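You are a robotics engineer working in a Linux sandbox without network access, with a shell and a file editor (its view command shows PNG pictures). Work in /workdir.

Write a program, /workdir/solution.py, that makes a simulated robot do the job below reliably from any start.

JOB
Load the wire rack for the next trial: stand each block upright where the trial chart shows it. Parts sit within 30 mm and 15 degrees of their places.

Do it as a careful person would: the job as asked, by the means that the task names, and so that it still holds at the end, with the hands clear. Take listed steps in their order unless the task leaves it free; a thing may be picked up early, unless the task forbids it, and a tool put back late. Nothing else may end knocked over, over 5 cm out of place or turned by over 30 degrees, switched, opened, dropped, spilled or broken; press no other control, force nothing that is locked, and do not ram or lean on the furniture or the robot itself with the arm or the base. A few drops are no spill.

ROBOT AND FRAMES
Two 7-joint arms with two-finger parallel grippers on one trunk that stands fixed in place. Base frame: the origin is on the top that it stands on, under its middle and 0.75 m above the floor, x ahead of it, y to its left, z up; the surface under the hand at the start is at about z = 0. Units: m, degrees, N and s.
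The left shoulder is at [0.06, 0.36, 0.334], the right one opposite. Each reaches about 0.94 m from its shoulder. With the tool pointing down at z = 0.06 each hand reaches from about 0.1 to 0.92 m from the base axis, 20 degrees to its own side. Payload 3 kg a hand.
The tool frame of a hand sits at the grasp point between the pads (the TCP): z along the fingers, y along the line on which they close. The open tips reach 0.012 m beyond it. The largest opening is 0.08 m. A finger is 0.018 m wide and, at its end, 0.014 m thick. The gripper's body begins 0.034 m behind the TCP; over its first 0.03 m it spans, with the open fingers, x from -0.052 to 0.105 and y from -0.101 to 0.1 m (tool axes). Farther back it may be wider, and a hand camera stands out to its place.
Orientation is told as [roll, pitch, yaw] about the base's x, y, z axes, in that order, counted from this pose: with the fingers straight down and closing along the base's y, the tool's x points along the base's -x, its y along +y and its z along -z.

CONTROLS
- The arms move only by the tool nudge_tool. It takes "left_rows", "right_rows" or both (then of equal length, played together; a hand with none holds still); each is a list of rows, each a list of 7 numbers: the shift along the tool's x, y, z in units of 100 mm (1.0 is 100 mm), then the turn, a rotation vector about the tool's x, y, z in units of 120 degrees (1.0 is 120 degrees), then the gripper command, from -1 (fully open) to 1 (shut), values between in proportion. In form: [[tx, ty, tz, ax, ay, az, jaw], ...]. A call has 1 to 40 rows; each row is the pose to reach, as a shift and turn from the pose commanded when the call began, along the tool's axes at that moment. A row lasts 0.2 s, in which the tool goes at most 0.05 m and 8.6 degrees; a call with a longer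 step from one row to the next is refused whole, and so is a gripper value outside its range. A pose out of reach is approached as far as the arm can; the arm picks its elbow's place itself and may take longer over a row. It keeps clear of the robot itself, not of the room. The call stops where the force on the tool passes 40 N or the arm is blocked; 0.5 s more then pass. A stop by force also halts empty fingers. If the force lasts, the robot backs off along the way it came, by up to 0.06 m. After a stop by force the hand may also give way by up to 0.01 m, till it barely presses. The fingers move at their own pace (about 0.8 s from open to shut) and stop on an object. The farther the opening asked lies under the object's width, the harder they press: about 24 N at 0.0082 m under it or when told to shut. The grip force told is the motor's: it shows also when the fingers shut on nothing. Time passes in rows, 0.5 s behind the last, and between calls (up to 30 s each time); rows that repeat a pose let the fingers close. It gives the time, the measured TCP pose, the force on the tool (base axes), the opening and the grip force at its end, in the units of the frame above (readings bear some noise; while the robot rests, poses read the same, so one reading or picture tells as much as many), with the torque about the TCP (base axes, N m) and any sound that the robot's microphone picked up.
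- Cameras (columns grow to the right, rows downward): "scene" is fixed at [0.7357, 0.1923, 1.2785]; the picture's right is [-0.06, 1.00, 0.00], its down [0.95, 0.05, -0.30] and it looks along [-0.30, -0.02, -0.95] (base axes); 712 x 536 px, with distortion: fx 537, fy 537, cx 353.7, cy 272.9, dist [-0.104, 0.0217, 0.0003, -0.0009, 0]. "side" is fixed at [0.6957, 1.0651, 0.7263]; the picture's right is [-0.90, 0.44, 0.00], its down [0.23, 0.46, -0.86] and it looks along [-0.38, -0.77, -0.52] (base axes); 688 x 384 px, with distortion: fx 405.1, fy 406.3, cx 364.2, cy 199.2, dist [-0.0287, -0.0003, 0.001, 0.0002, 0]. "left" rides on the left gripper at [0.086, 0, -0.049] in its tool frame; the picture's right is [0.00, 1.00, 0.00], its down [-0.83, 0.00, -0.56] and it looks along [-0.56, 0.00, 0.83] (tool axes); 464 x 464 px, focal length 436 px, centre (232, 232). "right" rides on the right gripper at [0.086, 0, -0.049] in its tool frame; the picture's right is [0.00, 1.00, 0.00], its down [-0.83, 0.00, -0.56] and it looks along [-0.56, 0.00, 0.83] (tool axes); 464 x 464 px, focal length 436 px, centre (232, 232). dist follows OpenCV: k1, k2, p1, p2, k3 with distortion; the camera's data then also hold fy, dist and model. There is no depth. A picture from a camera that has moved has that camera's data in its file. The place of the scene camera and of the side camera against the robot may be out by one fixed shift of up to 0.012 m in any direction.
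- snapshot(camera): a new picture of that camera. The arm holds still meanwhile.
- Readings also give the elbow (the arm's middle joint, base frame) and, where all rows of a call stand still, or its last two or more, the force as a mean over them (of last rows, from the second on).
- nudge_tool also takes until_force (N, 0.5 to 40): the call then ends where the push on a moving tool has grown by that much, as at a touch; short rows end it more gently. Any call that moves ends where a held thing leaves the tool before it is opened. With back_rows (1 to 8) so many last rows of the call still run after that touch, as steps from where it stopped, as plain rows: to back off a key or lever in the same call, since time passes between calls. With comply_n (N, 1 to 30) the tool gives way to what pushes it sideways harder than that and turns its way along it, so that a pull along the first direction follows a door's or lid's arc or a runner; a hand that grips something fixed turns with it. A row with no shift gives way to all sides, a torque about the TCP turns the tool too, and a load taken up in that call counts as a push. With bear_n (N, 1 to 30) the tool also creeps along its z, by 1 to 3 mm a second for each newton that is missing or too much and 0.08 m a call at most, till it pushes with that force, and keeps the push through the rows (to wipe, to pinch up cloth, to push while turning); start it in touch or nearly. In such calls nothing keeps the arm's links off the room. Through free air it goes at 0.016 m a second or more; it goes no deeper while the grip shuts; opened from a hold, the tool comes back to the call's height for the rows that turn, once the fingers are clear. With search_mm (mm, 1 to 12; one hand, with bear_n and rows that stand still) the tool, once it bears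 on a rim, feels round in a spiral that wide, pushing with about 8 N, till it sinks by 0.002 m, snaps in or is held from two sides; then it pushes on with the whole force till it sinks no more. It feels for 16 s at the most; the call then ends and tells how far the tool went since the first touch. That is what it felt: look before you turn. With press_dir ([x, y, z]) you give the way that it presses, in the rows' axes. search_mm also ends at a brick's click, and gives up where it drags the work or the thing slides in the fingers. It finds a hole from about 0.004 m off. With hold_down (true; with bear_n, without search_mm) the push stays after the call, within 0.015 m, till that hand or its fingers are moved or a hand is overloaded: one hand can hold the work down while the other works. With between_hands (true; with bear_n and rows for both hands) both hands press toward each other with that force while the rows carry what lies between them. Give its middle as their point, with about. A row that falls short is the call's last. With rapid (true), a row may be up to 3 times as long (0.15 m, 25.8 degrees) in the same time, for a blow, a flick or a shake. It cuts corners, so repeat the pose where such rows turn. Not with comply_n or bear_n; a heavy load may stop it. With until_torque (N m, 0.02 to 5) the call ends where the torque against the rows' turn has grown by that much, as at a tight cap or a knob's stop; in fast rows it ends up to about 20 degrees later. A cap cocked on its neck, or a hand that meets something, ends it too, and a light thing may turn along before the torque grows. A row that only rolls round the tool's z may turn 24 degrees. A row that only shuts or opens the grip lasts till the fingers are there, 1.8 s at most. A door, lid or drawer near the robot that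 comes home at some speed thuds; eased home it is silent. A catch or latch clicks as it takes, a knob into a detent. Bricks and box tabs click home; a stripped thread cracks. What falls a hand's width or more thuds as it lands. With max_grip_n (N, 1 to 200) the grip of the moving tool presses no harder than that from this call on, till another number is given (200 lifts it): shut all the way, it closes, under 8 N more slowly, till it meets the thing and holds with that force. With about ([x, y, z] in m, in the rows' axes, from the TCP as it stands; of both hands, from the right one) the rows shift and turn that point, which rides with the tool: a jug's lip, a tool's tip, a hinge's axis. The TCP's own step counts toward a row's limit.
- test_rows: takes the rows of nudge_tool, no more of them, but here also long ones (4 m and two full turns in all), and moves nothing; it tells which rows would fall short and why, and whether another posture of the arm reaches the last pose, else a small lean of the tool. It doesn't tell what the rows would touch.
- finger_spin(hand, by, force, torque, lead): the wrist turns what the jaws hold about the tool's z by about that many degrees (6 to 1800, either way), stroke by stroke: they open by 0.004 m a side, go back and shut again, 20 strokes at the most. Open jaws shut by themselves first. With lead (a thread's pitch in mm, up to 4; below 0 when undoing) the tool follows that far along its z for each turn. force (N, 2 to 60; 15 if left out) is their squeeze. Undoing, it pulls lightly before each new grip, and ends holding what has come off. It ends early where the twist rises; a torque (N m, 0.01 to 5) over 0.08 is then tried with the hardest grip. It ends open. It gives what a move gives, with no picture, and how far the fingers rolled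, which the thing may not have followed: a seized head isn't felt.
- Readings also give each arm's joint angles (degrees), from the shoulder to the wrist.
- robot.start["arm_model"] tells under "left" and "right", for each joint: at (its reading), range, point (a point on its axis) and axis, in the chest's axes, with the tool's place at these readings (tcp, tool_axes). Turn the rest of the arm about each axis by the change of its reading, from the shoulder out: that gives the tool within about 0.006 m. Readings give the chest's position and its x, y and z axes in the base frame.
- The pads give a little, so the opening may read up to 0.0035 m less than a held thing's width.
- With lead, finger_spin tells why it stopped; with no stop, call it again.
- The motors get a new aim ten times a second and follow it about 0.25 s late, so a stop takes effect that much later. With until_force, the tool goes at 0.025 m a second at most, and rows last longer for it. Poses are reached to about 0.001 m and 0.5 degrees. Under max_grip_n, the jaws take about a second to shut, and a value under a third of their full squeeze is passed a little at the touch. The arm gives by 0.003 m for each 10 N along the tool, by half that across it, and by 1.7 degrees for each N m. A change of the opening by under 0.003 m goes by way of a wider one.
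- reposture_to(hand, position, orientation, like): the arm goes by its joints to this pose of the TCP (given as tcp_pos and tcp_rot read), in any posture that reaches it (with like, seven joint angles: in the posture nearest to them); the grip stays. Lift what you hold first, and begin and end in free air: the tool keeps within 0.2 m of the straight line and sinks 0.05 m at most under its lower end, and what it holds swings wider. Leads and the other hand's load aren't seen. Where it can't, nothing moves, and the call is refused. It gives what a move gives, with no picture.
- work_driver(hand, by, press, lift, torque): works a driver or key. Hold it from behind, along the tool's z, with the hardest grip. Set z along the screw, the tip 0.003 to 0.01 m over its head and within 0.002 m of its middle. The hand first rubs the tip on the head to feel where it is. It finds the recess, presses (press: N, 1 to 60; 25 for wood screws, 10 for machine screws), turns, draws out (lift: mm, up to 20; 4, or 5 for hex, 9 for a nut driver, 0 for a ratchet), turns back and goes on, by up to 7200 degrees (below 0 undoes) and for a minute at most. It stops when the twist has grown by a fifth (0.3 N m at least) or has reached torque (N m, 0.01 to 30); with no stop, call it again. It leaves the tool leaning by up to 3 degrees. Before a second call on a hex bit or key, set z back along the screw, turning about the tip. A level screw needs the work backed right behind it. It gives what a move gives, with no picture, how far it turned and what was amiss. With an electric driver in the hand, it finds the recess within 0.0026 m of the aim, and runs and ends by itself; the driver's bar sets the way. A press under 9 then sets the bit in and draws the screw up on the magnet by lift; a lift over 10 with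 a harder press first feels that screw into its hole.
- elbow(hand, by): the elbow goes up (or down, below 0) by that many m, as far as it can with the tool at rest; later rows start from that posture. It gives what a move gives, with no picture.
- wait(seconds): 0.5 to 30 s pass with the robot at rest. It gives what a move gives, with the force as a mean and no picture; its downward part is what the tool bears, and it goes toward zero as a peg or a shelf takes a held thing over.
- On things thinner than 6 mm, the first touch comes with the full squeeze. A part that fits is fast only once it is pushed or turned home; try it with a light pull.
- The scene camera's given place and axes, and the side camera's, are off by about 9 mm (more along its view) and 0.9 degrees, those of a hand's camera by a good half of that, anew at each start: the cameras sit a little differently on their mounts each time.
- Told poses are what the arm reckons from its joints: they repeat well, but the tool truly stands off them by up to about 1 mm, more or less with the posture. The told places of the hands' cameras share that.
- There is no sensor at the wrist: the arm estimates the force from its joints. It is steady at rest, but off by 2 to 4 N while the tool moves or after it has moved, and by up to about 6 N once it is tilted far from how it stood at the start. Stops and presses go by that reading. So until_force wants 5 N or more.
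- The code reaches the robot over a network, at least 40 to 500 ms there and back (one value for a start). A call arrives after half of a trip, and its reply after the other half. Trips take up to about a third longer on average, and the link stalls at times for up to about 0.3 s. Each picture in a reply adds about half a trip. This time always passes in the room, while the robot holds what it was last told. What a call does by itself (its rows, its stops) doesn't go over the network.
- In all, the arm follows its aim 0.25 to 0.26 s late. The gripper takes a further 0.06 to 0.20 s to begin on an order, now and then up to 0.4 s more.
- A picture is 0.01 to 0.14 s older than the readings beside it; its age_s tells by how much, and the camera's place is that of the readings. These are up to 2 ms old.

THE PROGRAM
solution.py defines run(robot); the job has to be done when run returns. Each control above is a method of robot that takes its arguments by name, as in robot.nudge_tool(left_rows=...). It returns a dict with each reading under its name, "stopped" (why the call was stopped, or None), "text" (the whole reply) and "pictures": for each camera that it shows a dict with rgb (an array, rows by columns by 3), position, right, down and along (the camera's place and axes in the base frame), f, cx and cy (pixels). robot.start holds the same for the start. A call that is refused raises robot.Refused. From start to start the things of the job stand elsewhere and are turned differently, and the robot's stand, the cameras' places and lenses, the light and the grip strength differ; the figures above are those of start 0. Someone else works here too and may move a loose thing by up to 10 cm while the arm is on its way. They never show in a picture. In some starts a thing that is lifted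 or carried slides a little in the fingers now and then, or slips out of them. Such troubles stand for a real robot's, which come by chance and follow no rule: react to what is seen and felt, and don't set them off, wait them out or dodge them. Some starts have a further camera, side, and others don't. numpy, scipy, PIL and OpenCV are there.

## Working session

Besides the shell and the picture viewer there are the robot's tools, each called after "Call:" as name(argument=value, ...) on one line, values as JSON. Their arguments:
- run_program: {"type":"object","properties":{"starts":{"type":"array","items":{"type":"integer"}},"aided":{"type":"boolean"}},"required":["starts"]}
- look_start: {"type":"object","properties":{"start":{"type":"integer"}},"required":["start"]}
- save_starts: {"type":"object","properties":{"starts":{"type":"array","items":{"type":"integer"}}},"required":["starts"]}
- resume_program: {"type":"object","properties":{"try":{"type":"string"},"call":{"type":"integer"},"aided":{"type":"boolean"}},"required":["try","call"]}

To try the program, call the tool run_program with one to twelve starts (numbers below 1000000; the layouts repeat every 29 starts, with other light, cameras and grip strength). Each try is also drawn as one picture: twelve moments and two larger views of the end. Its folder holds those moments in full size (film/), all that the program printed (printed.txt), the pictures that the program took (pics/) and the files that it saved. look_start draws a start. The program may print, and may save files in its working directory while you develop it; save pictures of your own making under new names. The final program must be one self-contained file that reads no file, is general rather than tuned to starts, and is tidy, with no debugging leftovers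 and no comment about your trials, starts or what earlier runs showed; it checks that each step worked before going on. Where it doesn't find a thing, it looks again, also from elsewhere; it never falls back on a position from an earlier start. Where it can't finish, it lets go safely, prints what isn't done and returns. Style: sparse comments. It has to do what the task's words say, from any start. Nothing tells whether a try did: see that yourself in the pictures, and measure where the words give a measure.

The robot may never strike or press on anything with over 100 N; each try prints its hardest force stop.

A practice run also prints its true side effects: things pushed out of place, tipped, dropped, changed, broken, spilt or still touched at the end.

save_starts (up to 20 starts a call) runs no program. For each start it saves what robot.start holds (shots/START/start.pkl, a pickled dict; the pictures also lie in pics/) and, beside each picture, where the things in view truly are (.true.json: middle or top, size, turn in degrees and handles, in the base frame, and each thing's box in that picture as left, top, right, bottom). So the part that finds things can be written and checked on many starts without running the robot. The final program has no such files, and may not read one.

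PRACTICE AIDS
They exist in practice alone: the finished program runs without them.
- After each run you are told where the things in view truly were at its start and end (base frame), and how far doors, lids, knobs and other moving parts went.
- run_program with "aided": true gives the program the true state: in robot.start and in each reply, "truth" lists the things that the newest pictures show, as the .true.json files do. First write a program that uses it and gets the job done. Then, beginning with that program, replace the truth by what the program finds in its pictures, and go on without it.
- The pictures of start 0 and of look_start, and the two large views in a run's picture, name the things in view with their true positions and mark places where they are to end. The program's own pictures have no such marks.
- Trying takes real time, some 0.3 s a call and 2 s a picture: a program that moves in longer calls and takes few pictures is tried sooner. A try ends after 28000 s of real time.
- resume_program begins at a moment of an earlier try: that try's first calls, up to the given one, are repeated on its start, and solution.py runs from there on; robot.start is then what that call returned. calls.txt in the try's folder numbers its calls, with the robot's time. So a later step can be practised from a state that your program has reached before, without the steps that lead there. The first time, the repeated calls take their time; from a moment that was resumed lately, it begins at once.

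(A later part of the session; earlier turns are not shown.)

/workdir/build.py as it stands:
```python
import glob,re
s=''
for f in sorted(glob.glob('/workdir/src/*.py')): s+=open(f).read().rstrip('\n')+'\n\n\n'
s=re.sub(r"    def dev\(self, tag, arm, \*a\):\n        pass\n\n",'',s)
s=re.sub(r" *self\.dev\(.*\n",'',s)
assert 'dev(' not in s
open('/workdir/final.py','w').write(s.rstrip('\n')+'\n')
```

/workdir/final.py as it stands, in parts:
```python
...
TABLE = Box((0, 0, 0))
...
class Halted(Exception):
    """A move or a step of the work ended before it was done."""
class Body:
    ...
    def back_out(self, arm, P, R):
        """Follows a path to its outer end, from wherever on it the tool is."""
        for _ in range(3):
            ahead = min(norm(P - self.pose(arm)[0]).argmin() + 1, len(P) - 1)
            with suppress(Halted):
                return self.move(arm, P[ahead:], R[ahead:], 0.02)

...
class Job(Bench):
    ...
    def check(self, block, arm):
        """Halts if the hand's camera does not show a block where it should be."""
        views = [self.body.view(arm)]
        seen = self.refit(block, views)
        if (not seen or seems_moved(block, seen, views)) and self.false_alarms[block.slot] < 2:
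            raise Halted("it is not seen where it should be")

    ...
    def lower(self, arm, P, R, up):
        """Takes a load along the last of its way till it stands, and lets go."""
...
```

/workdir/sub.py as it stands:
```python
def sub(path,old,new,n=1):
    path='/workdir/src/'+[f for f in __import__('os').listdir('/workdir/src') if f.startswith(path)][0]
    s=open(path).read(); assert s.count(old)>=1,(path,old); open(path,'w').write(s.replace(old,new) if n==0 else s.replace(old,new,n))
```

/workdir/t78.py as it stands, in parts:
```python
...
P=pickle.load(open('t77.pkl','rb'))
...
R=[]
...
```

```bash
cd /workdir; ls runs | tail -40 | tr '\n' ' '; echo; grep -h ' down ' runs/01[2-5]_*/log.txt | awk '{print $4}' | sort -n | awk '{b=int($1+100)-100; c[b]++} END{for(k in c) print k,c[k]}' | sort -n | tr '\n' ';'; cat src/c_see.py | sed -n 1,300p
```

```text
006_start5 006_start9 007_start0 007_start1 007_start11 007_start5 008_start0 008_start11 008_start13 008_start3 009_start30 009_start31 009_start33 009_start36 009_start37 009_start39 009_start43 010_start13 011_start0 012_start0 013_start13 013_start44 013_start59 013_start61 014_start44 014_start62 014_start64 014_start65 014_start66 014_start67 014_start68 014_start70 015_start44 015_start62 015_start65 015_start68 015_start69 015_start74 015_start75 015_start76 
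-6 1;-5 1;-3 2;-2 17;-1 86;0 114;1 68;2 16;3 12;4 3;5 3;6 1;14 1;17 1;21 2;23 2;26 1;27 7;30 1;32 1;103 2;104 1;# ---------------------------------------------------------------- seeing boxes

FLANKS = np.array([-9, -7.5, -6, -4.5, -3, 3, 4.5, 6, 7.5, 9])
ANCHOR_SLACK = np.repeat([0.001, 0.015, 0.0003], 3)
LEVEL_SLACK = np.array([0.0008, 0.01, 0.01, 0.001, 0.001, 0.0012])
MOUNT_PLAY = np.array([0.004, 0.004, 0.008, 0.007, 0.007, 0.009])


class View:
    """One picture with its camera and the depth of the robot's own parts."""

    def __init__(self, camera, picture, mount, balls=(), boxes=()):
        self.camera, self.mount = camera, mount
        self.focal = np.array([picture["f"], picture.get("fy", picture["f"])])
        self.middle = np.array([picture["cx"], picture["cy"]]) - 0.5
        self.origin = np.array(picture["position"], float)
        self.told_axes = np.array([picture["right"], picture["down"], picture["along"]], float).T
        rgb = np.ascontiguousarray(picture["rgb"], np.uint8)
        if "dist" in picture:
            K = np.array([[self.focal[0], 0, self.middle[0]], [0, self.focal[1], self.middle[1]], [0, 0, 1]])
            rgb = cv2.undistort(rgb, K, np.array(picture["dist"], float))
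        self.rgb, self.size = rgb, np.array(rgb.shape[1::-1])
        self.log = cv2.GaussianBlur(np.log(rgb.astype(np.float32) + 25), (0, 0), 0.9)
        self.robot_depth = self.paint(np.full(rgb.shape[:2], 9, np.float32), balls, boxes)

    def grain(self, blur):
        """The direction of the edges at each pixel, as the cosine and sine of twice their normal's angle."""
        gx, gy = (cv2.Sobel(self.log, cv2.CV_32F, *d) / 8 for d in ((1, 0), (0, 1)))
        xx, yy, xy = dot(gx, gx), dot(gy, gy), dot(gx, gy)
        floor = max(0.009 ** 2, 4 * float(np.percentile(xx + yy, 30)))
        return cv2.GaussianBlur(np.dstack([xx - yy, 2 * xy]) / (xx + yy + floor)[..., None], (0, 0), blur)

    def pose(self):
        return self.origin + self.told_axes @ self.mount[:3], self.told_axes @ from_rotvec(self.mount[3:])

    def project(self, points):
        origin, axes = self.pose()
        seen = (points - origin) @ axes
        depth = seen[..., 2]
        return seen[..., :2] / np.maximum(depth, 0.01)[..., None] * self.focal + self.middle, depth

    def rays(self, pixels):
        flat = (pixels - self.middle) / self.focal
        return np.concatenate([flat, np.ones_like(flat[..., :1])], -1) @ self.pose()[1].T

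    def paint(self, depth_map, balls=(), boxes=(), grow=3):
        shapes = []
        for centre, radius in balls:
            ring = np.linspace(0, 2 * np.pi, 16, endpoint=False)[:, None]
            ray = centre - self.pose()[0]
            if norm(ray) > 1.2 * radius:
                a = unit(np.cross(ray, (0.3, 0.9, 0.1)))
                shapes.append(centre + radius * (np.cos(ring) * a + np.sin(ring) * np.cross(unit(ray), a)))
        for points in shapes + [b.corners() for b in boxes]:
            pixels, depth = self.project(points)
            if depth.min() > 0.01:
                hull = cv2.convexHull(np.clip(pixels, -5000, 5000).round().astype(np.int32))
                mask = np.zeros(depth_map.shape, np.uint8)
                cv2.fillConvexPoly(mask, hull, 1)
                cv2.polylines(mask, [hull], True, 1, 2 * grow)
                np.minimum(depth_map, depth.mean(), out=depth_map, where=mask > 0)
        return depth_map

    def index(self, pixels):
        whole = np.clip(pixels + 0.5, 0, self.size - 1).astype(np.int32)
        return whole[..., 1], whole[..., 0]

    def open_at(self, pixels, depth, depth_map=None, border=2):
        depth_map = self.robot_depth if depth_map is None else depth_map
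        inside = ((pixels >= border) & (pixels < self.size - 1 - border)).all(-1)
        return inside & (depth > 0.03) & (depth < depth_map[self.index(pixels)])

    def sees(self, points, others=()):
        return self.open_at(*self.project(points)) & in_sight(self.pose()[0], points, others)

    def sample(self, image, pixels):
        flat = np.asarray(pixels, np.float32).reshape(-1, pixels.shape[-2], 2)
        values = cv2.remap(image, flat, None, cv2.INTER_LINEAR, borderMode=cv2.BORDER_REPLICATE)
        return values.reshape(pixels.shape[:-1] + image.shape[2:])


def calibrate(views, mounts):
    """A first guess of how the hand cameras sit on their mounts, from the features that two pictures share."""
    sift, marks, ends = cv2.SIFT_create(500, contrastThreshold=0.02), [], []
    for view in views:
        points, looks = sift.detectAndCompute(view.rgb.mean(-1).astype(np.uint8), (view.robot_depth > 8).astype(np.uint8))
        if len(points) > 2:
            marks.append((view, view.rays(np.array([p.pt for p in points])) @ view.pose()[1], looks))
    for (a, rays_a, looks_a), (b, rays_b, looks_b) in itertools.combinations(marks, 2):
        sure = [m for m, second in cv2.BFMatcher().knnMatch(looks_a, looks_b, k=2) if m.distance < 0.75 * second.distance]
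        ends += [(view.origin, view.told_axes, SIDES.index(view.camera), ray) for m in sure if len(sure) > 5
                 for view, ray in ((a, rays_a[m.queryIdx]), (b, rays_b[m.trainIdx]))]
    if not ends:
        return
    origin, axes, camera, ray = map(np.array, zip(*ends))

    def misses(x):
        mount = (x.reshape(2, 6) * MOUNT_PLAY)[camera]
        eyes, rays = origin + rotate(axes, mount[:, :3]), unit(rotate(axes, ray + np.cross(mount[:, 3:], ray)))
        base = unit(eyes[1::2] - eyes[::2])
        u, v = np.cross(base, rays[::2]), np.cross(base, rays[1::2])
        return views[0].focal[0] * dot(u, rays[1::2]) / (np.hypot(norm(u), norm(v)) + 1e-9)

    x = np.zeros(12)
    for pixels in np.geomspace(6, 0.8, 14):
        miss = misses(x)
        J = np.array([misses(x + d) - miss for d in 0.01 * np.eye(12)]) / 0.01
        weighted = J * 0.3 / (1 + (miss / pixels) ** 2) ** 2
        x -= np.linalg.solve(weighted @ J.T + np.eye(12), weighted @ miss + x)
    for name, mount in zip(SIDES, x.reshape(2, 6) * MOUNT_PLAY):
        mounts[name][:] = mount


def faces_seen(eye, half):
    """For each edge of a box, how many of its two faces look toward an eye given in the box's frame."""
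    return ((eye[..., None, :] * EDGE_SIDES > half) & (EDGE_SIDES != 0)).sum(-1)


class Outliner:
    """Scores box poses by how well their edges lie along the edges of some pictures."""

    def __init__(self, views, blur, known=()):
        self.known = known
        self.layers = [(view, view.grain(blur(view) if callable(blur) else blur),
                        view.paint(view.robot_depth.copy(), boxes=known, grow=2)) for view in views]

    def score(self, centres, axes, half=BLOCK_HALF, marks=(0.25, 0.75)):
        total, weight = np.zeros(len(centres)), np.zeros(len(centres))
        offsets = (CORNERS * half) @ axes.T
        for view, grain, depth_map in self.layers:
            pixel, depth = view.project(centres)
            near = np.flatnonzero((depth > 0.06) & (abs(pixel - view.middle) < view.size * 0.55).all(-1))
            corners = view.project(centres[near, None] + offsets)[0].astype(np.float32)
            a = corners[:, EDGES[:, 0]]
            d = corners[:, EDGES[:, 1]] - a
            square = dot(d, d) + 1e-6
            cos2, sin2 = (d[..., 1] ** 2 - d[..., 0] ** 2) / square, -2 * d[..., 0] * d[..., 1] / square
            faces = faces_seen((view.pose()[0] - centres[near]) @ axes, half)
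            worth = np.array([0, 1, 0.5])[faces] * np.minimum(np.sqrt(square) / 25, 1) / (7 * len(marks))
            for t in marks:
                at = a + t * d
                w = worth * view.open_at(at, depth[near, None] - 0.02, depth_map)
                g = grain[view.index(at)]
                total[near] += dot(w, g[..., 0] * cos2 + g[..., 1] * sin2)
                weight[near] += w.sum(-1)
        return total / (weight + 0.5)


def edge_matches(view, box, others, reach):
    """Points on a box's visible edges, the edges' normals in the picture, and how far off the real edges lie."""
    corners = box.corners()
    faces = faces_seen(box.local(view.pose()[0]), box.half)
    edges = EDGES[faces > 0]
    t = np.linspace(0.12, 0.88, 15).reshape(3, 5)[None, :, :, None]
    points = corners[edges[:, 0], None, None] * (1 - t) + corners[edges[:, 1], None, None] * t
    pixels, depth = view.project(points)
    run = pixels[:, -1, -1] - pixels[:, 0, 0]
    normal = np.repeat(unit(run)[:, None, ::-1] * (1, -1), 3, 1)
    use = view.sees(points, others).all(-1) & (norm(run) > 7)[:, None]
    outer = np.repeat((faces[faces > 0] == 1)[:, None], 3, 1)[use]
    points, pixels, normal, depth = points[use][:, 2], pixels[use], normal[use], depth[use][:, 2]
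    if not len(points):
        return None
    scale = np.maximum(view.focal[0] / depth / 1000, 1)[:, None]
    steps = np.linspace(-reach - 1, reach + 1, int(4 * reach) + 5)
    across = pixels[:, :, None] + (scale * steps)[:, None, :, None] * normal[:, None, None]
    profile = view.sample(view.log, across).mean(1)
    slope = norm(profile[:, 3:] - profile[:, :-3]) / 1.5
    steps = (steps[3:] + steps[:-3]) / 2
    peaks = (slope[:, 1:-1] >= slope[:, :-2]) & (slope[:, 1:-1] >= slope[:, 2:])
    merit = peaks * np.sqrt(slope[:, 1:-1]) / (1 + 1.5 * (steps[1:-1] / reach) ** 2)
    row, k = np.arange(len(points)), merit.argmax(1) + 1
    before, top, after = slope[row, k - 1], slope[row, k], slope[row, k + 1]
    shift = steps[k] + 0.25 * np.clip((after - before) / (2 * top - before - after + 1e-9), -1, 1)
    beside = pixels[:, :, None] + (scale * (shift[:, None] + FLANKS))[:, None, :, None] * normal[:, None, None]
    flanks = np.median(view.sample(view.log, beside).mean(1).reshape(len(points), 2, -1, 3), 2)
    contrast = norm(flanks[:, 0] - flanks[:, 1])
    step = np.clip(contrast / (2 * top + 1e-6), 0, 1)  # a wire looks the same on both sides
    trust = peaks.any(1) * step / (1 + (0.012 / (top + 1e-6)) ** 2) / (1 + outer * (0.06 / (contrast + 1e-6)) ** 2)
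    return points, normal, shift, scale[:, 0], trust, np.where(outer, 1, 0.35)


def refine(views, boxes, others=(), reaches=(10, 8, 6, 5, 4, 3, 2, 2), mounts=None, anchor=None):
    """Fits boxes (and, if given, the cameras' mounts) to the pictures' edges. They rest, or keep near an anchor.

    Returns for each box the share of its outline that was found and the amount of it in view."""
    names = list(mounts or ())
    count = 9 * len(boxes) + 6 * len(names)
    for reach in reaches:
        H, g = np.zeros((count, count)), np.zeros(count)
        found, shown = np.zeros(len(boxes)), np.zeros(len(boxes))
        for i, box in enumerate(boxes):
            own = np.arange(9 * i, 9 * i + 9)
            rest = [b for b in [*boxes, *others] if b is not box]
            offsets = np.reshape([b.centre - box.centre for b in rest], (-1, 3))
            radii = np.array([norm(b.half) + norm(box.half) for b in rest])
            for view in views:
                pixel, depth = view.project(box.centre)
                if depth < 0.05 or (abs(pixel - view.middle) > view.size * 0.6).any():
                    continue
                near = norm(np.cross(offsets, unit(view.origin - box.centre))) < radii
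                match = edge_matches(view, box, list(itertools.compress(rest, near)), reach)
                if match is None:
                    continue
                points, normal, shift, scale, trust, worth = match
                origin, axes = view.pose()
                seen = (points - origin) @ axes
                lever = normal * view.focal / (seen[:, 2] * scale)[:, None]
                by_seen = np.column_stack([lever, -dot(lever, seen[:, :2]) / seen[:, 2]])
                by_point = by_seen @ axes.T
                J = [by_point, np.cross(points - box.centre, by_point),
                     by_point @ box.axes * box.local(points) / box.half]
                columns = own
                if view.camera in names:
                    J += [-by_seen, np.cross(by_seen, seen)]
                    columns = np.r_[own, 9 * len(boxes) + 6 * names.index(view.camera) + np.arange(6)]
                J = np.hstack(J)
                w = trust * worth / (1 + (shift / (0.4 * reach)) ** 2) * 0.5
                H[np.ix_(columns, columns)] += (J.T * w) @ J
                g[columns] += J.T @ (w * shift)
                found[i] += (worth * trust / (1 + (shift / (0.7 * reach)) ** 4)).sum()
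                shown[i] += worth.sum()
            J, miss = box.tie_to(anchor) if anchor else box.tie_to_level()
            H[np.ix_(own, own)] += J.T @ J + np.diag(np.repeat([0.02, 0.3, 0.02], 3) ** -2.0)
            g[own] += J.T @ miss
        for k, name in enumerate(names):
            own = 9 * len(boxes) + 6 * k + np.arange(6)
            H[own, own] += MOUNT_PLAY ** -2
            g[own] -= MOUNT_PLAY ** -2 * mounts[name]
        step = np.linalg.solve(H, g)
        for box, d in zip(boxes, step[:9 * len(boxes)].reshape(-1, 9)):
            box.centre, box.axes, box.half = box.centre + d[:3], from_rotvec(d[3:6]) @ box.axes, box.half + d[6:]
        for name, d in zip(names, step[9 * len(boxes):].reshape(-1, 6)):
            mounts[name] += d
    return found / (shown + 1e-9), shown / 20


class Block(Box):
    """A block and the level that it rests on: a frame whose xy plane is the table or a shelf."""

    def __init__(self, centre, axes, level, half=BLOCK_HALF):
        super().__init__(centre, axes, half)
        self.level, self.slot, self.outline, self.mismatch = level, None, None, None
        self.sides, self.strips, self.numbered = [], [], [True] * 4

    def put(self, box):
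        self.centre, self.axes, self.half = box.centre, box.axes, box.half

    def turned(self, axis="z", degrees=0):
        """The same box with its sides named anew."""
        R = turn(axis, degrees)
        return Block(self.centre, self.axes @ R, self.level, self.half @ abs(R))

    def upright(self):
        return self.axes[:, 2] @ self.level.axes[:, 2] > 0.98

    def settled(self):
        """The same block, raised or lowered till it touches its level."""
        up = self.level.axes[:, 2]
        sink = self.level.local(self.centre)[2] - abs(up @ self.axes) @ self.half
        return Block(self.centre - sink * up, self.axes, self.level, self.half)

    def tie_to(self, anchor):
        miss = np.r_[anchor.centre - self.centre, to_rotvec(anchor.axes @ self.axes.T), anchor.half - self.half]
        return np.diag(1 / ANCHOR_SLACK), miss / ANCHOR_SLACK

    def tie_to_level(self):
        """The lowest corner touches the level, a face too unless the block leans, and the size is the usual one."""
        up = self.level.axes[:, 2]
        rise = up @ self.axes
        k = abs(rise).argmax()
        J, miss = np.zeros((6, 9)), np.zeros(6)
        J[0, :3], J[0, 6:], miss[0] = up, -abs(rise), abs(rise) @ self.half - self.level.local(self.centre)[2]
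        if abs(rise[k]) > 0.98:
            J[1:3, 3:6] = self.level.axes[:, :2].T
            miss[1:3] = J[1:3, 3:6] @ np.cross(self.axes[:, k] * np.sign(rise[k]), up)
        J[3:, 6:], miss[3:] = np.eye(3), BLOCK_HALF - self.half
        return J / LEVEL_SLACK[:, None], miss / LEVEL_SLACK


def resting_poses(level, tilt):
    """The height of the middle of a block that rests tilted by some degrees, and the turns to try for it."""
    yaws = {0: range(0, 90, 13), 90: range(0, 180, 12)}.get(tilt, range(0, 360, 12))
    return abs(turn("y", tilt)[2]) @ BLOCK_HALF, [level.axes @ turn("yz", (tilt, yaw)) for yaw in yaws]


def propose(outliner, level, spots, height, turns, most):
    """The best block poses on a level, one for each place, among the given spots (level xy)."""
    centres = level.world(np.column_stack([spots, np.full(len(spots), height)]))
    for box in outliner.known:
        centres = centres[box.distance(centres) > 0.02]
    scores = np.array([outliner.score(centres, axes) for axes in turns])
    best, blocks = scores.max(0), []
    while len(blocks) < most and best.max(initial=0) > 0.15:
        i = best.argmax()
        blocks.append(Block(centres[i], turns[scores[:, i].argmax()], level))
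        best[norm(centres - centres[i]) < 0.03] = 0
    return blocks
```

```bash
cd /workdir; export OMP_NUM_THREADS=1; cp -r src src_bak3; python - <<'E'
from sub import sub
sub('h_',"""            self.lower(arm, P[9::-1], R[9::-1], place.level.axes[:, 2])
""","""            self.lower(arm, P[9::-1], R[9::-1], place.level)
""")
sub('h_',"""            self.false_alarms[block.slot] = 0
        finally:
            body.back_out(arm, P, R)
        self.check(block, arm)
""","""            self.false_alarms[block.slot] = 0
            body.back_out(arm, P[:9], R[:9])
            self.check(block, arm)
        finally:
            body.back_out(arm, P, R)
""")
sub('h_','''    def lower(self, arm, P, R, up):
        """Takes a load along the last of its way till it stands, and lets go."""
''','''    def lower(self, arm, P, R, level):
        """Takes a load along the last of its way till it stands, and lets go."""
        up = level.axes[:, 2]
''')
sub('h_',"""            raise Halted("something is in its way")
""","""            raise Halted("something is in its way")
        if miss @ up < -0.0038 and level is not TABLE:
            raise Halted("it has turned in the fingers")
""")
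E
grep -n "down -[3-9]" runs/01[2-5]_*/log.txt; python build.py; awk 'length>125' final.py | wc -l; python -c "import ast;ast.parse(open('final.py').read())"; cat t78.py; cat t77.py
```

```text
runs/014_start64/log.txt:17:194 t495   down -4.3 0.0547
runs/015_start65/log.txt:18:290 t722   down -5.8 0.0546
5
from dev import *
P=pickle.load(open('t77.pkl','rb'))
def marks(rgb):
    log=cv2.GaussianBlur(np.log(rgb.astype(np.float32)+25),(0,0),0.9)
    small=cv2.pyrDown(log.mean(-1))
    ink=small-cv2.medianBlur(np.clip(small*45,0,255).astype(np.uint8),15)/45
    return cv2.GaussianBlur(cv2.Sobel(cv2.GaussianBlur(small,(0,0),1.2),cv2.CV_32F,0,2),(0,0),1.0)
R=[]
for x in P:
    a,b=marks(x['a']),marks(x['b'])
    sc=cv2.matchTemplate(b[:,76:156],a[90:222,82:150],cv2.TM_CCOEFF_NORMED).max(1)
    still=sc[84:97].max(); moved=sc[:72].max(); R.append((moved-still,still,moved,90-sc[:72].argmax(),x))
R.sort(key=lambda r:-r[0])
for r in R[:24]: x=r[-1]; print(np.round(r[:4],2),x['s'],x['n'],x['k'],x['c0'].round(),x['d'].round())
print()
for r in R[24:]:
    x=r[-1]
    if norm(x['d'])>5: print(np.round(r[:4],2),x['s'],x['n'],x['k'],x['c0'].round(),x['d'].round())
for plain in (0,1): print(np.percentile([r[1] for r in R if norm(r[-1]['d'])<3 and (r[-1]['k'] in(5,7,11))==plain],[0,2,5,10,25,50]).round(2))
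from t43 import *
from sim import all_truth
P=[]
for run in sorted(glob.glob('runs/01[45]*')):
    A=records(run); s=int(run.split('start')[1]); first=None; sizes=[t['size'] for t in all_truth(s%29)]
    for r in A:
        if r['hand'] not in('shut','carried'): continue
        h=r['camera']; p=np.array(r['state'][h+'_tcp_pos']); R=turn('xyz',r['state'][h+'_tcp_rot'])@TOOL_DOWN
        T=tr(r)
        if not T: 
            if r['hand']=='shut': first=None
            continue
        t=min(T,key=lambda t:norm(t['centre']-p)); c=(t['centre']-p)@R*1000
        if norm(c)>90: 
            if r['hand']=='shut': first=None
            continue
        if r['hand']=='shut': first=(r,c,t)
        elif first:
            P.append(dict(s=s,n=r['n'],a=rgb_of(first[0]),b=rgb_of(r),c0=first[1],d=c-first[1],gap=r['state'][h+'_finger_gap']-first[0]['state'][h+'_finger_gap'],t0=first[2],t=t,k=sizes.index(t['size']) if t['size'] in sizes else -1,R0=turn('xyz',first[0]['state'][h+'_tcp_rot'])@TOOL_DOWN,p0=np.array(first[0]['state'][h+'_tcp_pos']),mount=r['mounts'][h]))
pickle.dump(P,open('t77.pkl','wb')); print(len(P)); ims=[]
for x in P:
    if norm(x['d'])>2.5 or x['gap']<-0.00015:
        print(x['s'],x['n'],x['k'],x['c0'].round(),x['d'].round(),round(x['gap']*1000,1),x['t']['tilt'])
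        if norm(x['d'])>5: ims.append(cv2.putText(cv2.resize(np.hstack([x['a'][::-1,::-1],x['b'][::-1,::-1]]),(460,230)),f"{x['s']} {x['n']}",(3,20),0,0.7,(0,255,0),2))
save('a',grid(ims[:24],4))
```

```bash
cd /workdir; cp final.py solution.py; free -m; du -sh runs; df -h /workdir | tail -1
```

```text
               total        used        free      shared  buff/cache   available
Mem:            3984         355        3110          13         752        3629
Swap:              0           0           0
2.9G	runs
/dev/vda        252G  4.9G   77G   6% /
```

Call:
run_program(starts=[73,77,78,79])

```text
start 73: the program ran to its end; ended at 1496 s after 642 calls; force stops 0; side effects: none; picture: runs/016_start73/film.png
truly, at the start (base frame, m): block middle [0.116, 0.047, 0.052], turned 37.0 degrees; block middle [0.242, 0.353, 0.052], turned 177.0 degrees; block middle [0.306, -0.158, 0.052], turned 50.0 degrees; block middle [0.498, 0.52, 0.052], turned 90.0 degrees; block middle [0.313, -0.022, 0.05], turned -177.0 degrees; block middle [0.153, 0.448, 0.054], turned 53.0 degrees; block middle [0.35, 0.365, 0.053], turned 7.0 degrees; block middle [0.519, 0.35, 0.265], turned 8.0 degrees; block middle [0.183, -0.093, 0.052], turned 145.0 degrees; block middle [0.263, 0.598, 0.05], turned 117.0 degrees; block middle [0.376, 0.283, 0.051], turned 31.0 degrees; block middle [0.337, 0.191, 0.052], turned -175.0 degrees; trial chart middle [0.59, -0.278, 0.124], turned -137.0 degrees; depth camera head middle [0.359, 0.956, 0.536], turned to 0.3 degrees (shut -27.0, open 10.0); depth camera middle [0.359, 0.964, 0.475], turned -1.0 degrees; wire basket rack middle [0.523, 0.201, 0.24], turned 1.0 degrees
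truly, at the end (base frame, m): block middle [0.534, 0.351, 0.469], turned 91.0 degrees; block middle [0.534, 0.251, 0.469], turned -180.0 degrees; block middle [0.537, 0.151, 0.469], turned 91.0 degrees; block middle [0.538, 0.051, 0.469], turned -179.0 degrees; block middle [0.52, 0.342, 0.261], turned -84.0 degrees; block middle [0.519, 0.248, 0.265], turned -179.0 degrees; block middle [0.523, 0.154, 0.263], turned 91.0 degrees; block middle [0.525, 0.061, 0.265], turned -4.0 degrees; block middle [0.505, 0.341, 0.058], turned 5.0 degrees; block middle [0.499, 0.248, 0.056], turned -84.0 degrees; block middle [0.509, 0.153, 0.057], turned 1.0 degrees; block middle [0.509, 0.064, 0.058], turned 91.0 degrees
truly, parts that move: depth camera head turns from -27 (shut) to 10 (open) degrees: 0.3 at the start, 0.3 to 0.3 on the way, 0.3 at the end; table monitor screen turns from -12 (shut) to 4 (open) degrees: 0.1 at the start, 0.1 to 0.1 on the way, 0.1 at the end; back monitor screen turns from -12 (shut) to 4 (open) degrees: 0 at the start, 0 to 0 on the way, 0 at the end; table monitor power key slides from 0 (shut) to 2 (open) mm: -0 at the start, -0 to -0 on the way, -0 at the end
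The block for place 2 of the top shelf: it has left the hand
The block for place 4 of the top shelf: it has slid in the fingers
The block for place 4 of the top shelf: it has left the hand
All blocks stand where the chart shows them.

start 77: the program ran to its end; ended at 2375 s after 1009 calls; force stops 0; side effects: none; picture: runs/016_start77/film.png
truly, at the start (base frame, m): block middle [0.248, -0.074, 0.052], turned 110.0 degrees; block middle [0.161, 0.128, 0.052], turned 43.0 degrees; block middle [0.32, -0.415, 0.052], turned -86.0 degrees; block middle [0.546, 0.332, 0.052], turned -77.0 degrees; block middle [0.267, -0.291, 0.05], turned -48.0 degrees; block middle [0.383, 0.387, 0.054], turned 177.0 degrees; block middle [0.319, 0.225, 0.053], turned 19.0 degrees; block middle [0.519, 0.15, 0.265], turned 8.0 degrees; block middle [0.191, -0.465, 0.052], turned -75.0 degrees; block middle [0.159, 0.259, 0.05], turned -155.0 degrees; block middle [0.358, -0.066, 0.051], turned -11.0 degrees; block middle [0.267, 0.052, 0.052], turned 69.0 degrees; wire basket rack middle [0.523, 0.001, 0.24], turned 1.0 degrees; table monitor screen middle [0.762, 0.057, 0.329], turned to 0.1 degrees (shut -12.0, open 4.0); depth camera head middle [0.359, 0.756, 0.536], turned to 0.3 degrees (shut -27.0, open 10.0); depth camera middle [0.359, 0.764, 0.475], turned -1.0 degrees
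truly, at the end (base frame, m): block middle [0.534, 0.15, 0.469], turned -89.0 degrees; block middle [0.535, 0.052, 0.469], turned 1.0 degrees; block middle [0.534, -0.048, 0.469], turned 91.0 degrees; block middle [0.537, -0.149, 0.469], turned 0.0 degrees; block middle [0.521, 0.143, 0.261], turned -84.0 degrees; block middle [0.412, -0.065, 0.035], turned -178.0 degrees; block middle [0.513, -0.045, 0.264], turned -89.0 degrees; block middle [0.522, -0.14, 0.265], turned -4.0 degrees; block middle [0.497, 0.139, 0.058], turned 91.0 degrees; block middle [0.499, 0.048, 0.056], turned 96.0 degrees; block middle [0.509, -0.045, 0.057], turned -89.0 degrees; block middle [0.508, -0.136, 0.058], turned 180.0 degrees; depth camera head middle [0.359, 0.756, 0.536], turned to 0.3 degrees (shut -27.0, open 10.0); depth camera middle [0.359, 0.764, 0.475], turned -1.0 degrees; back monitor screen middle [0.316, 0.773, 0.307], turned to 0.0 degrees (shut -12.0, open 4.0)
truly, parts that move: table monitor screen turns from -12 (shut) to 4 (open) degrees: 0.1 at the start, 0.1 to 0.1 on the way, 0.1 at the end; depth camera head turns from -27 (shut) to 10 (open) degrees: 0.3 at the start, 0.3 to 0.3 on the way, 0.3 at the end; back monitor screen turns from -12 (shut) to 4 (open) degrees: 0 at the start, 0 to 0 on the way, 0 at the end; back monitor power key slides from 0 (shut) to 2 (open) mm: -0 at the start, -0 to -0 on the way, -0 at the end; table monitor power key slides from 0 (shut) to 2 (open) mm: -0 at the start, -0 to -0 on the way, -0 at the end
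The block for place 3 of the bottom shelf: it has left the hand
The block for place 3 of the bottom shelf: it has slid in the fingers
The block for place 2 of the middle shelf: it has left the hand
Not done: place 2 of the middle shelf is not filled as the chart shows

start 78: the program ran to its end; ended at 1671 s after 765 calls; force stops 0; side effects: none; picture: runs/016_start78/film.png
truly, at the start (base frame, m): block middle [0.315, -0.179, 0.052], turned -177.0 degrees; block middle [0.369, 0.043, 0.052], turned 32.0 degrees; block middle [0.18, -0.243, 0.052], turned 11.0 degrees; block middle [0.455, 0.401, 0.052], turned 19.0 degrees; block middle [0.193, -0.472, 0.05], turned 142.0 degrees; block middle [0.093, 0.201, 0.054], turned -17.0 degrees; block middle [0.311, 0.228, 0.053], turned 107.0 degrees; block middle [0.519, 0.15, 0.265], turned 8.0 degrees; block middle [0.349, -0.284, 0.052], turned 78.0 degrees; block middle [0.297, 0.329, 0.05], turned 173.0 degrees; block middle [0.273, 0.005, 0.051], turned 123.0 degrees; block middle [0.334, -0.098, 0.052], turned 108.0 degrees; wire basket rack middle [0.523, 0.001, 0.24], turned 1.0 degrees; table monitor screen middle [0.762, 0.057, 0.329], turned to 0.1 degrees (shut -12.0, open 4.0); depth camera head middle [0.359, 0.756, 0.536], turned to 0.3 degrees (shut -27.0, open 10.0)
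truly, at the end (base frame, m): block middle [0.534, 0.151, 0.469], turned -179.0 degrees; block middle [0.533, 0.051, 0.469], turned 0.0 degrees; block middle [0.535, -0.049, 0.469], turned -89.0 degrees; block middle [0.536, -0.149, 0.469], turned 0.0 degrees; block middle [0.519, 0.141, 0.261], turned 6.0 degrees; block middle [0.521, 0.047, 0.264], turned -179.0 degrees; block middle [0.514, -0.047, 0.264], turned -4.0 degrees; block middle [0.522, -0.14, 0.265], turned -4.0 degrees; block middle [0.498, 0.137, 0.058], turned 0.0 degrees; block middle [0.499, 0.048, 0.056], turned -89.0 degrees; block middle [0.011, -0.212, 0.027], turned 81.0 degrees; block middle [0.509, -0.141, 0.058], turned 175.0 degrees; depth camera head middle [0.359, 0.756, 0.536], turned to 0.3 degrees (shut -27.0, open 10.0); back monitor screen middle [0.316, 0.773, 0.307], turned to 0.0 degrees (shut -12.0, open 4.0)
truly, parts that move: table monitor screen turns from -12 (shut) to 4 (open) degrees: 0.1 at the start, 0.1 to 0.1 on the way, 0.1 at the end; depth camera head turns from -27 (shut) to 10 (open) degrees: 0.3 at the start, 0.3 to 0.3 on the way, 0.3 at the end; back monitor screen turns from -12 (shut) to 4 (open) degrees: 0 at the start, 0 to 0 on the way, 0 at the end; table monitor power key slides from 0 (shut) to 2 (open) mm: -0 at the start, -0 to -0 on the way, -0 at the end
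The block for place 1 of the top shelf: it is not seen where it should be
The block for place 2 of the bottom shelf: it has left the hand
The block for place 3 of the bottom shelf: it has slid in the fingers
The block for place 3 of the top shelf: it has left the hand
Not done: place 3 of the bottom shelf is not filled as the chart shows

start 79: the program ran to its end; ended at 1085 s after 422 calls; force stops 0; side effects: none; picture: runs/016_start79/film.png
truly, at the start (base frame, m): block middle [0.125, 0.124, 0.052], turned -29.0 degrees; block middle [0.284, 0.452, 0.052], turned -112.0 degrees; block middle [0.211, -0.083, 0.052], turned -5.0 degrees; block middle [0.563, 0.492, 0.052], turned 95.0 degrees; block middle [0.096, -0.107, 0.05], turned -14.0 degrees; block middle [0.104, 0.495, 0.054], turned 87.0 degrees; block middle [0.294, 0.324, 0.053], turned 10.0 degrees; block middle [0.519, 0.3, 0.265], turned 8.0 degrees; block middle [0.321, -0.224, 0.052], turned -127.0 degrees; block middle [0.398, 0.543, 0.05], turned -117.0 degrees; block middle [0.185, 0.012, 0.051], turned 51.0 degrees; block middle [0.359, 0.111, 0.052], turned 142.0 degrees; wire basket rack middle [0.523, 0.151, 0.24], turned 1.0 degrees
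truly, at the end (base frame, m): block middle [0.533, 0.302, 0.469], turned 90.0 degrees; block middle [0.532, 0.203, 0.469], turned 1.0 degrees; block middle [0.536, 0.102, 0.469], turned 91.0 degrees; block middle [0.535, 0.002, 0.469], turned 1.0 degrees; block middle [0.512, 0.289, 0.261], turned 90.0 degrees; block middle [0.519, 0.199, 0.265], turned -180.0 degrees; block middle [0.519, 0.105, 0.264], turned -89.0 degrees; block middle [0.523, 0.011, 0.265], turned -4.0 degrees; block middle [0.502, 0.292, 0.058], turned 96.0 degrees; block middle [0.506, 0.2, 0.056], turned 1.0 degrees; block middle [0.507, 0.105, 0.057], turned -89.0 degrees; block middle [0.509, 0.011, 0.058], turned 86.0 degrees; depth camera head middle [0.359, 0.906, 0.536], turned to 0.3 degrees (shut -27.0, open 10.0); depth camera middle [0.359, 0.914, 0.475], turned -1.0 degrees
truly, parts that move: table monitor screen turns from -12 (shut) to 4 (open) degrees: 0.1 at the start, 0.1 to 0.1 on the way, 0.1 at the end; depth camera head turns from -27 (shut) to 10 (open) degrees: 0.3 at the start, 0.3 to 0.3 on the way, 0.3 at the end; back monitor screen turns from -12 (shut) to 4 (open) degrees: 0 at the start, 0 to 0 on the way, 0 at the end; table monitor power key slides from 0 (shut) to 2 (open) mm: -0 at the start, -0 to -0 on the way, -0 at the end
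All blocks stand where the chart shows them.
```

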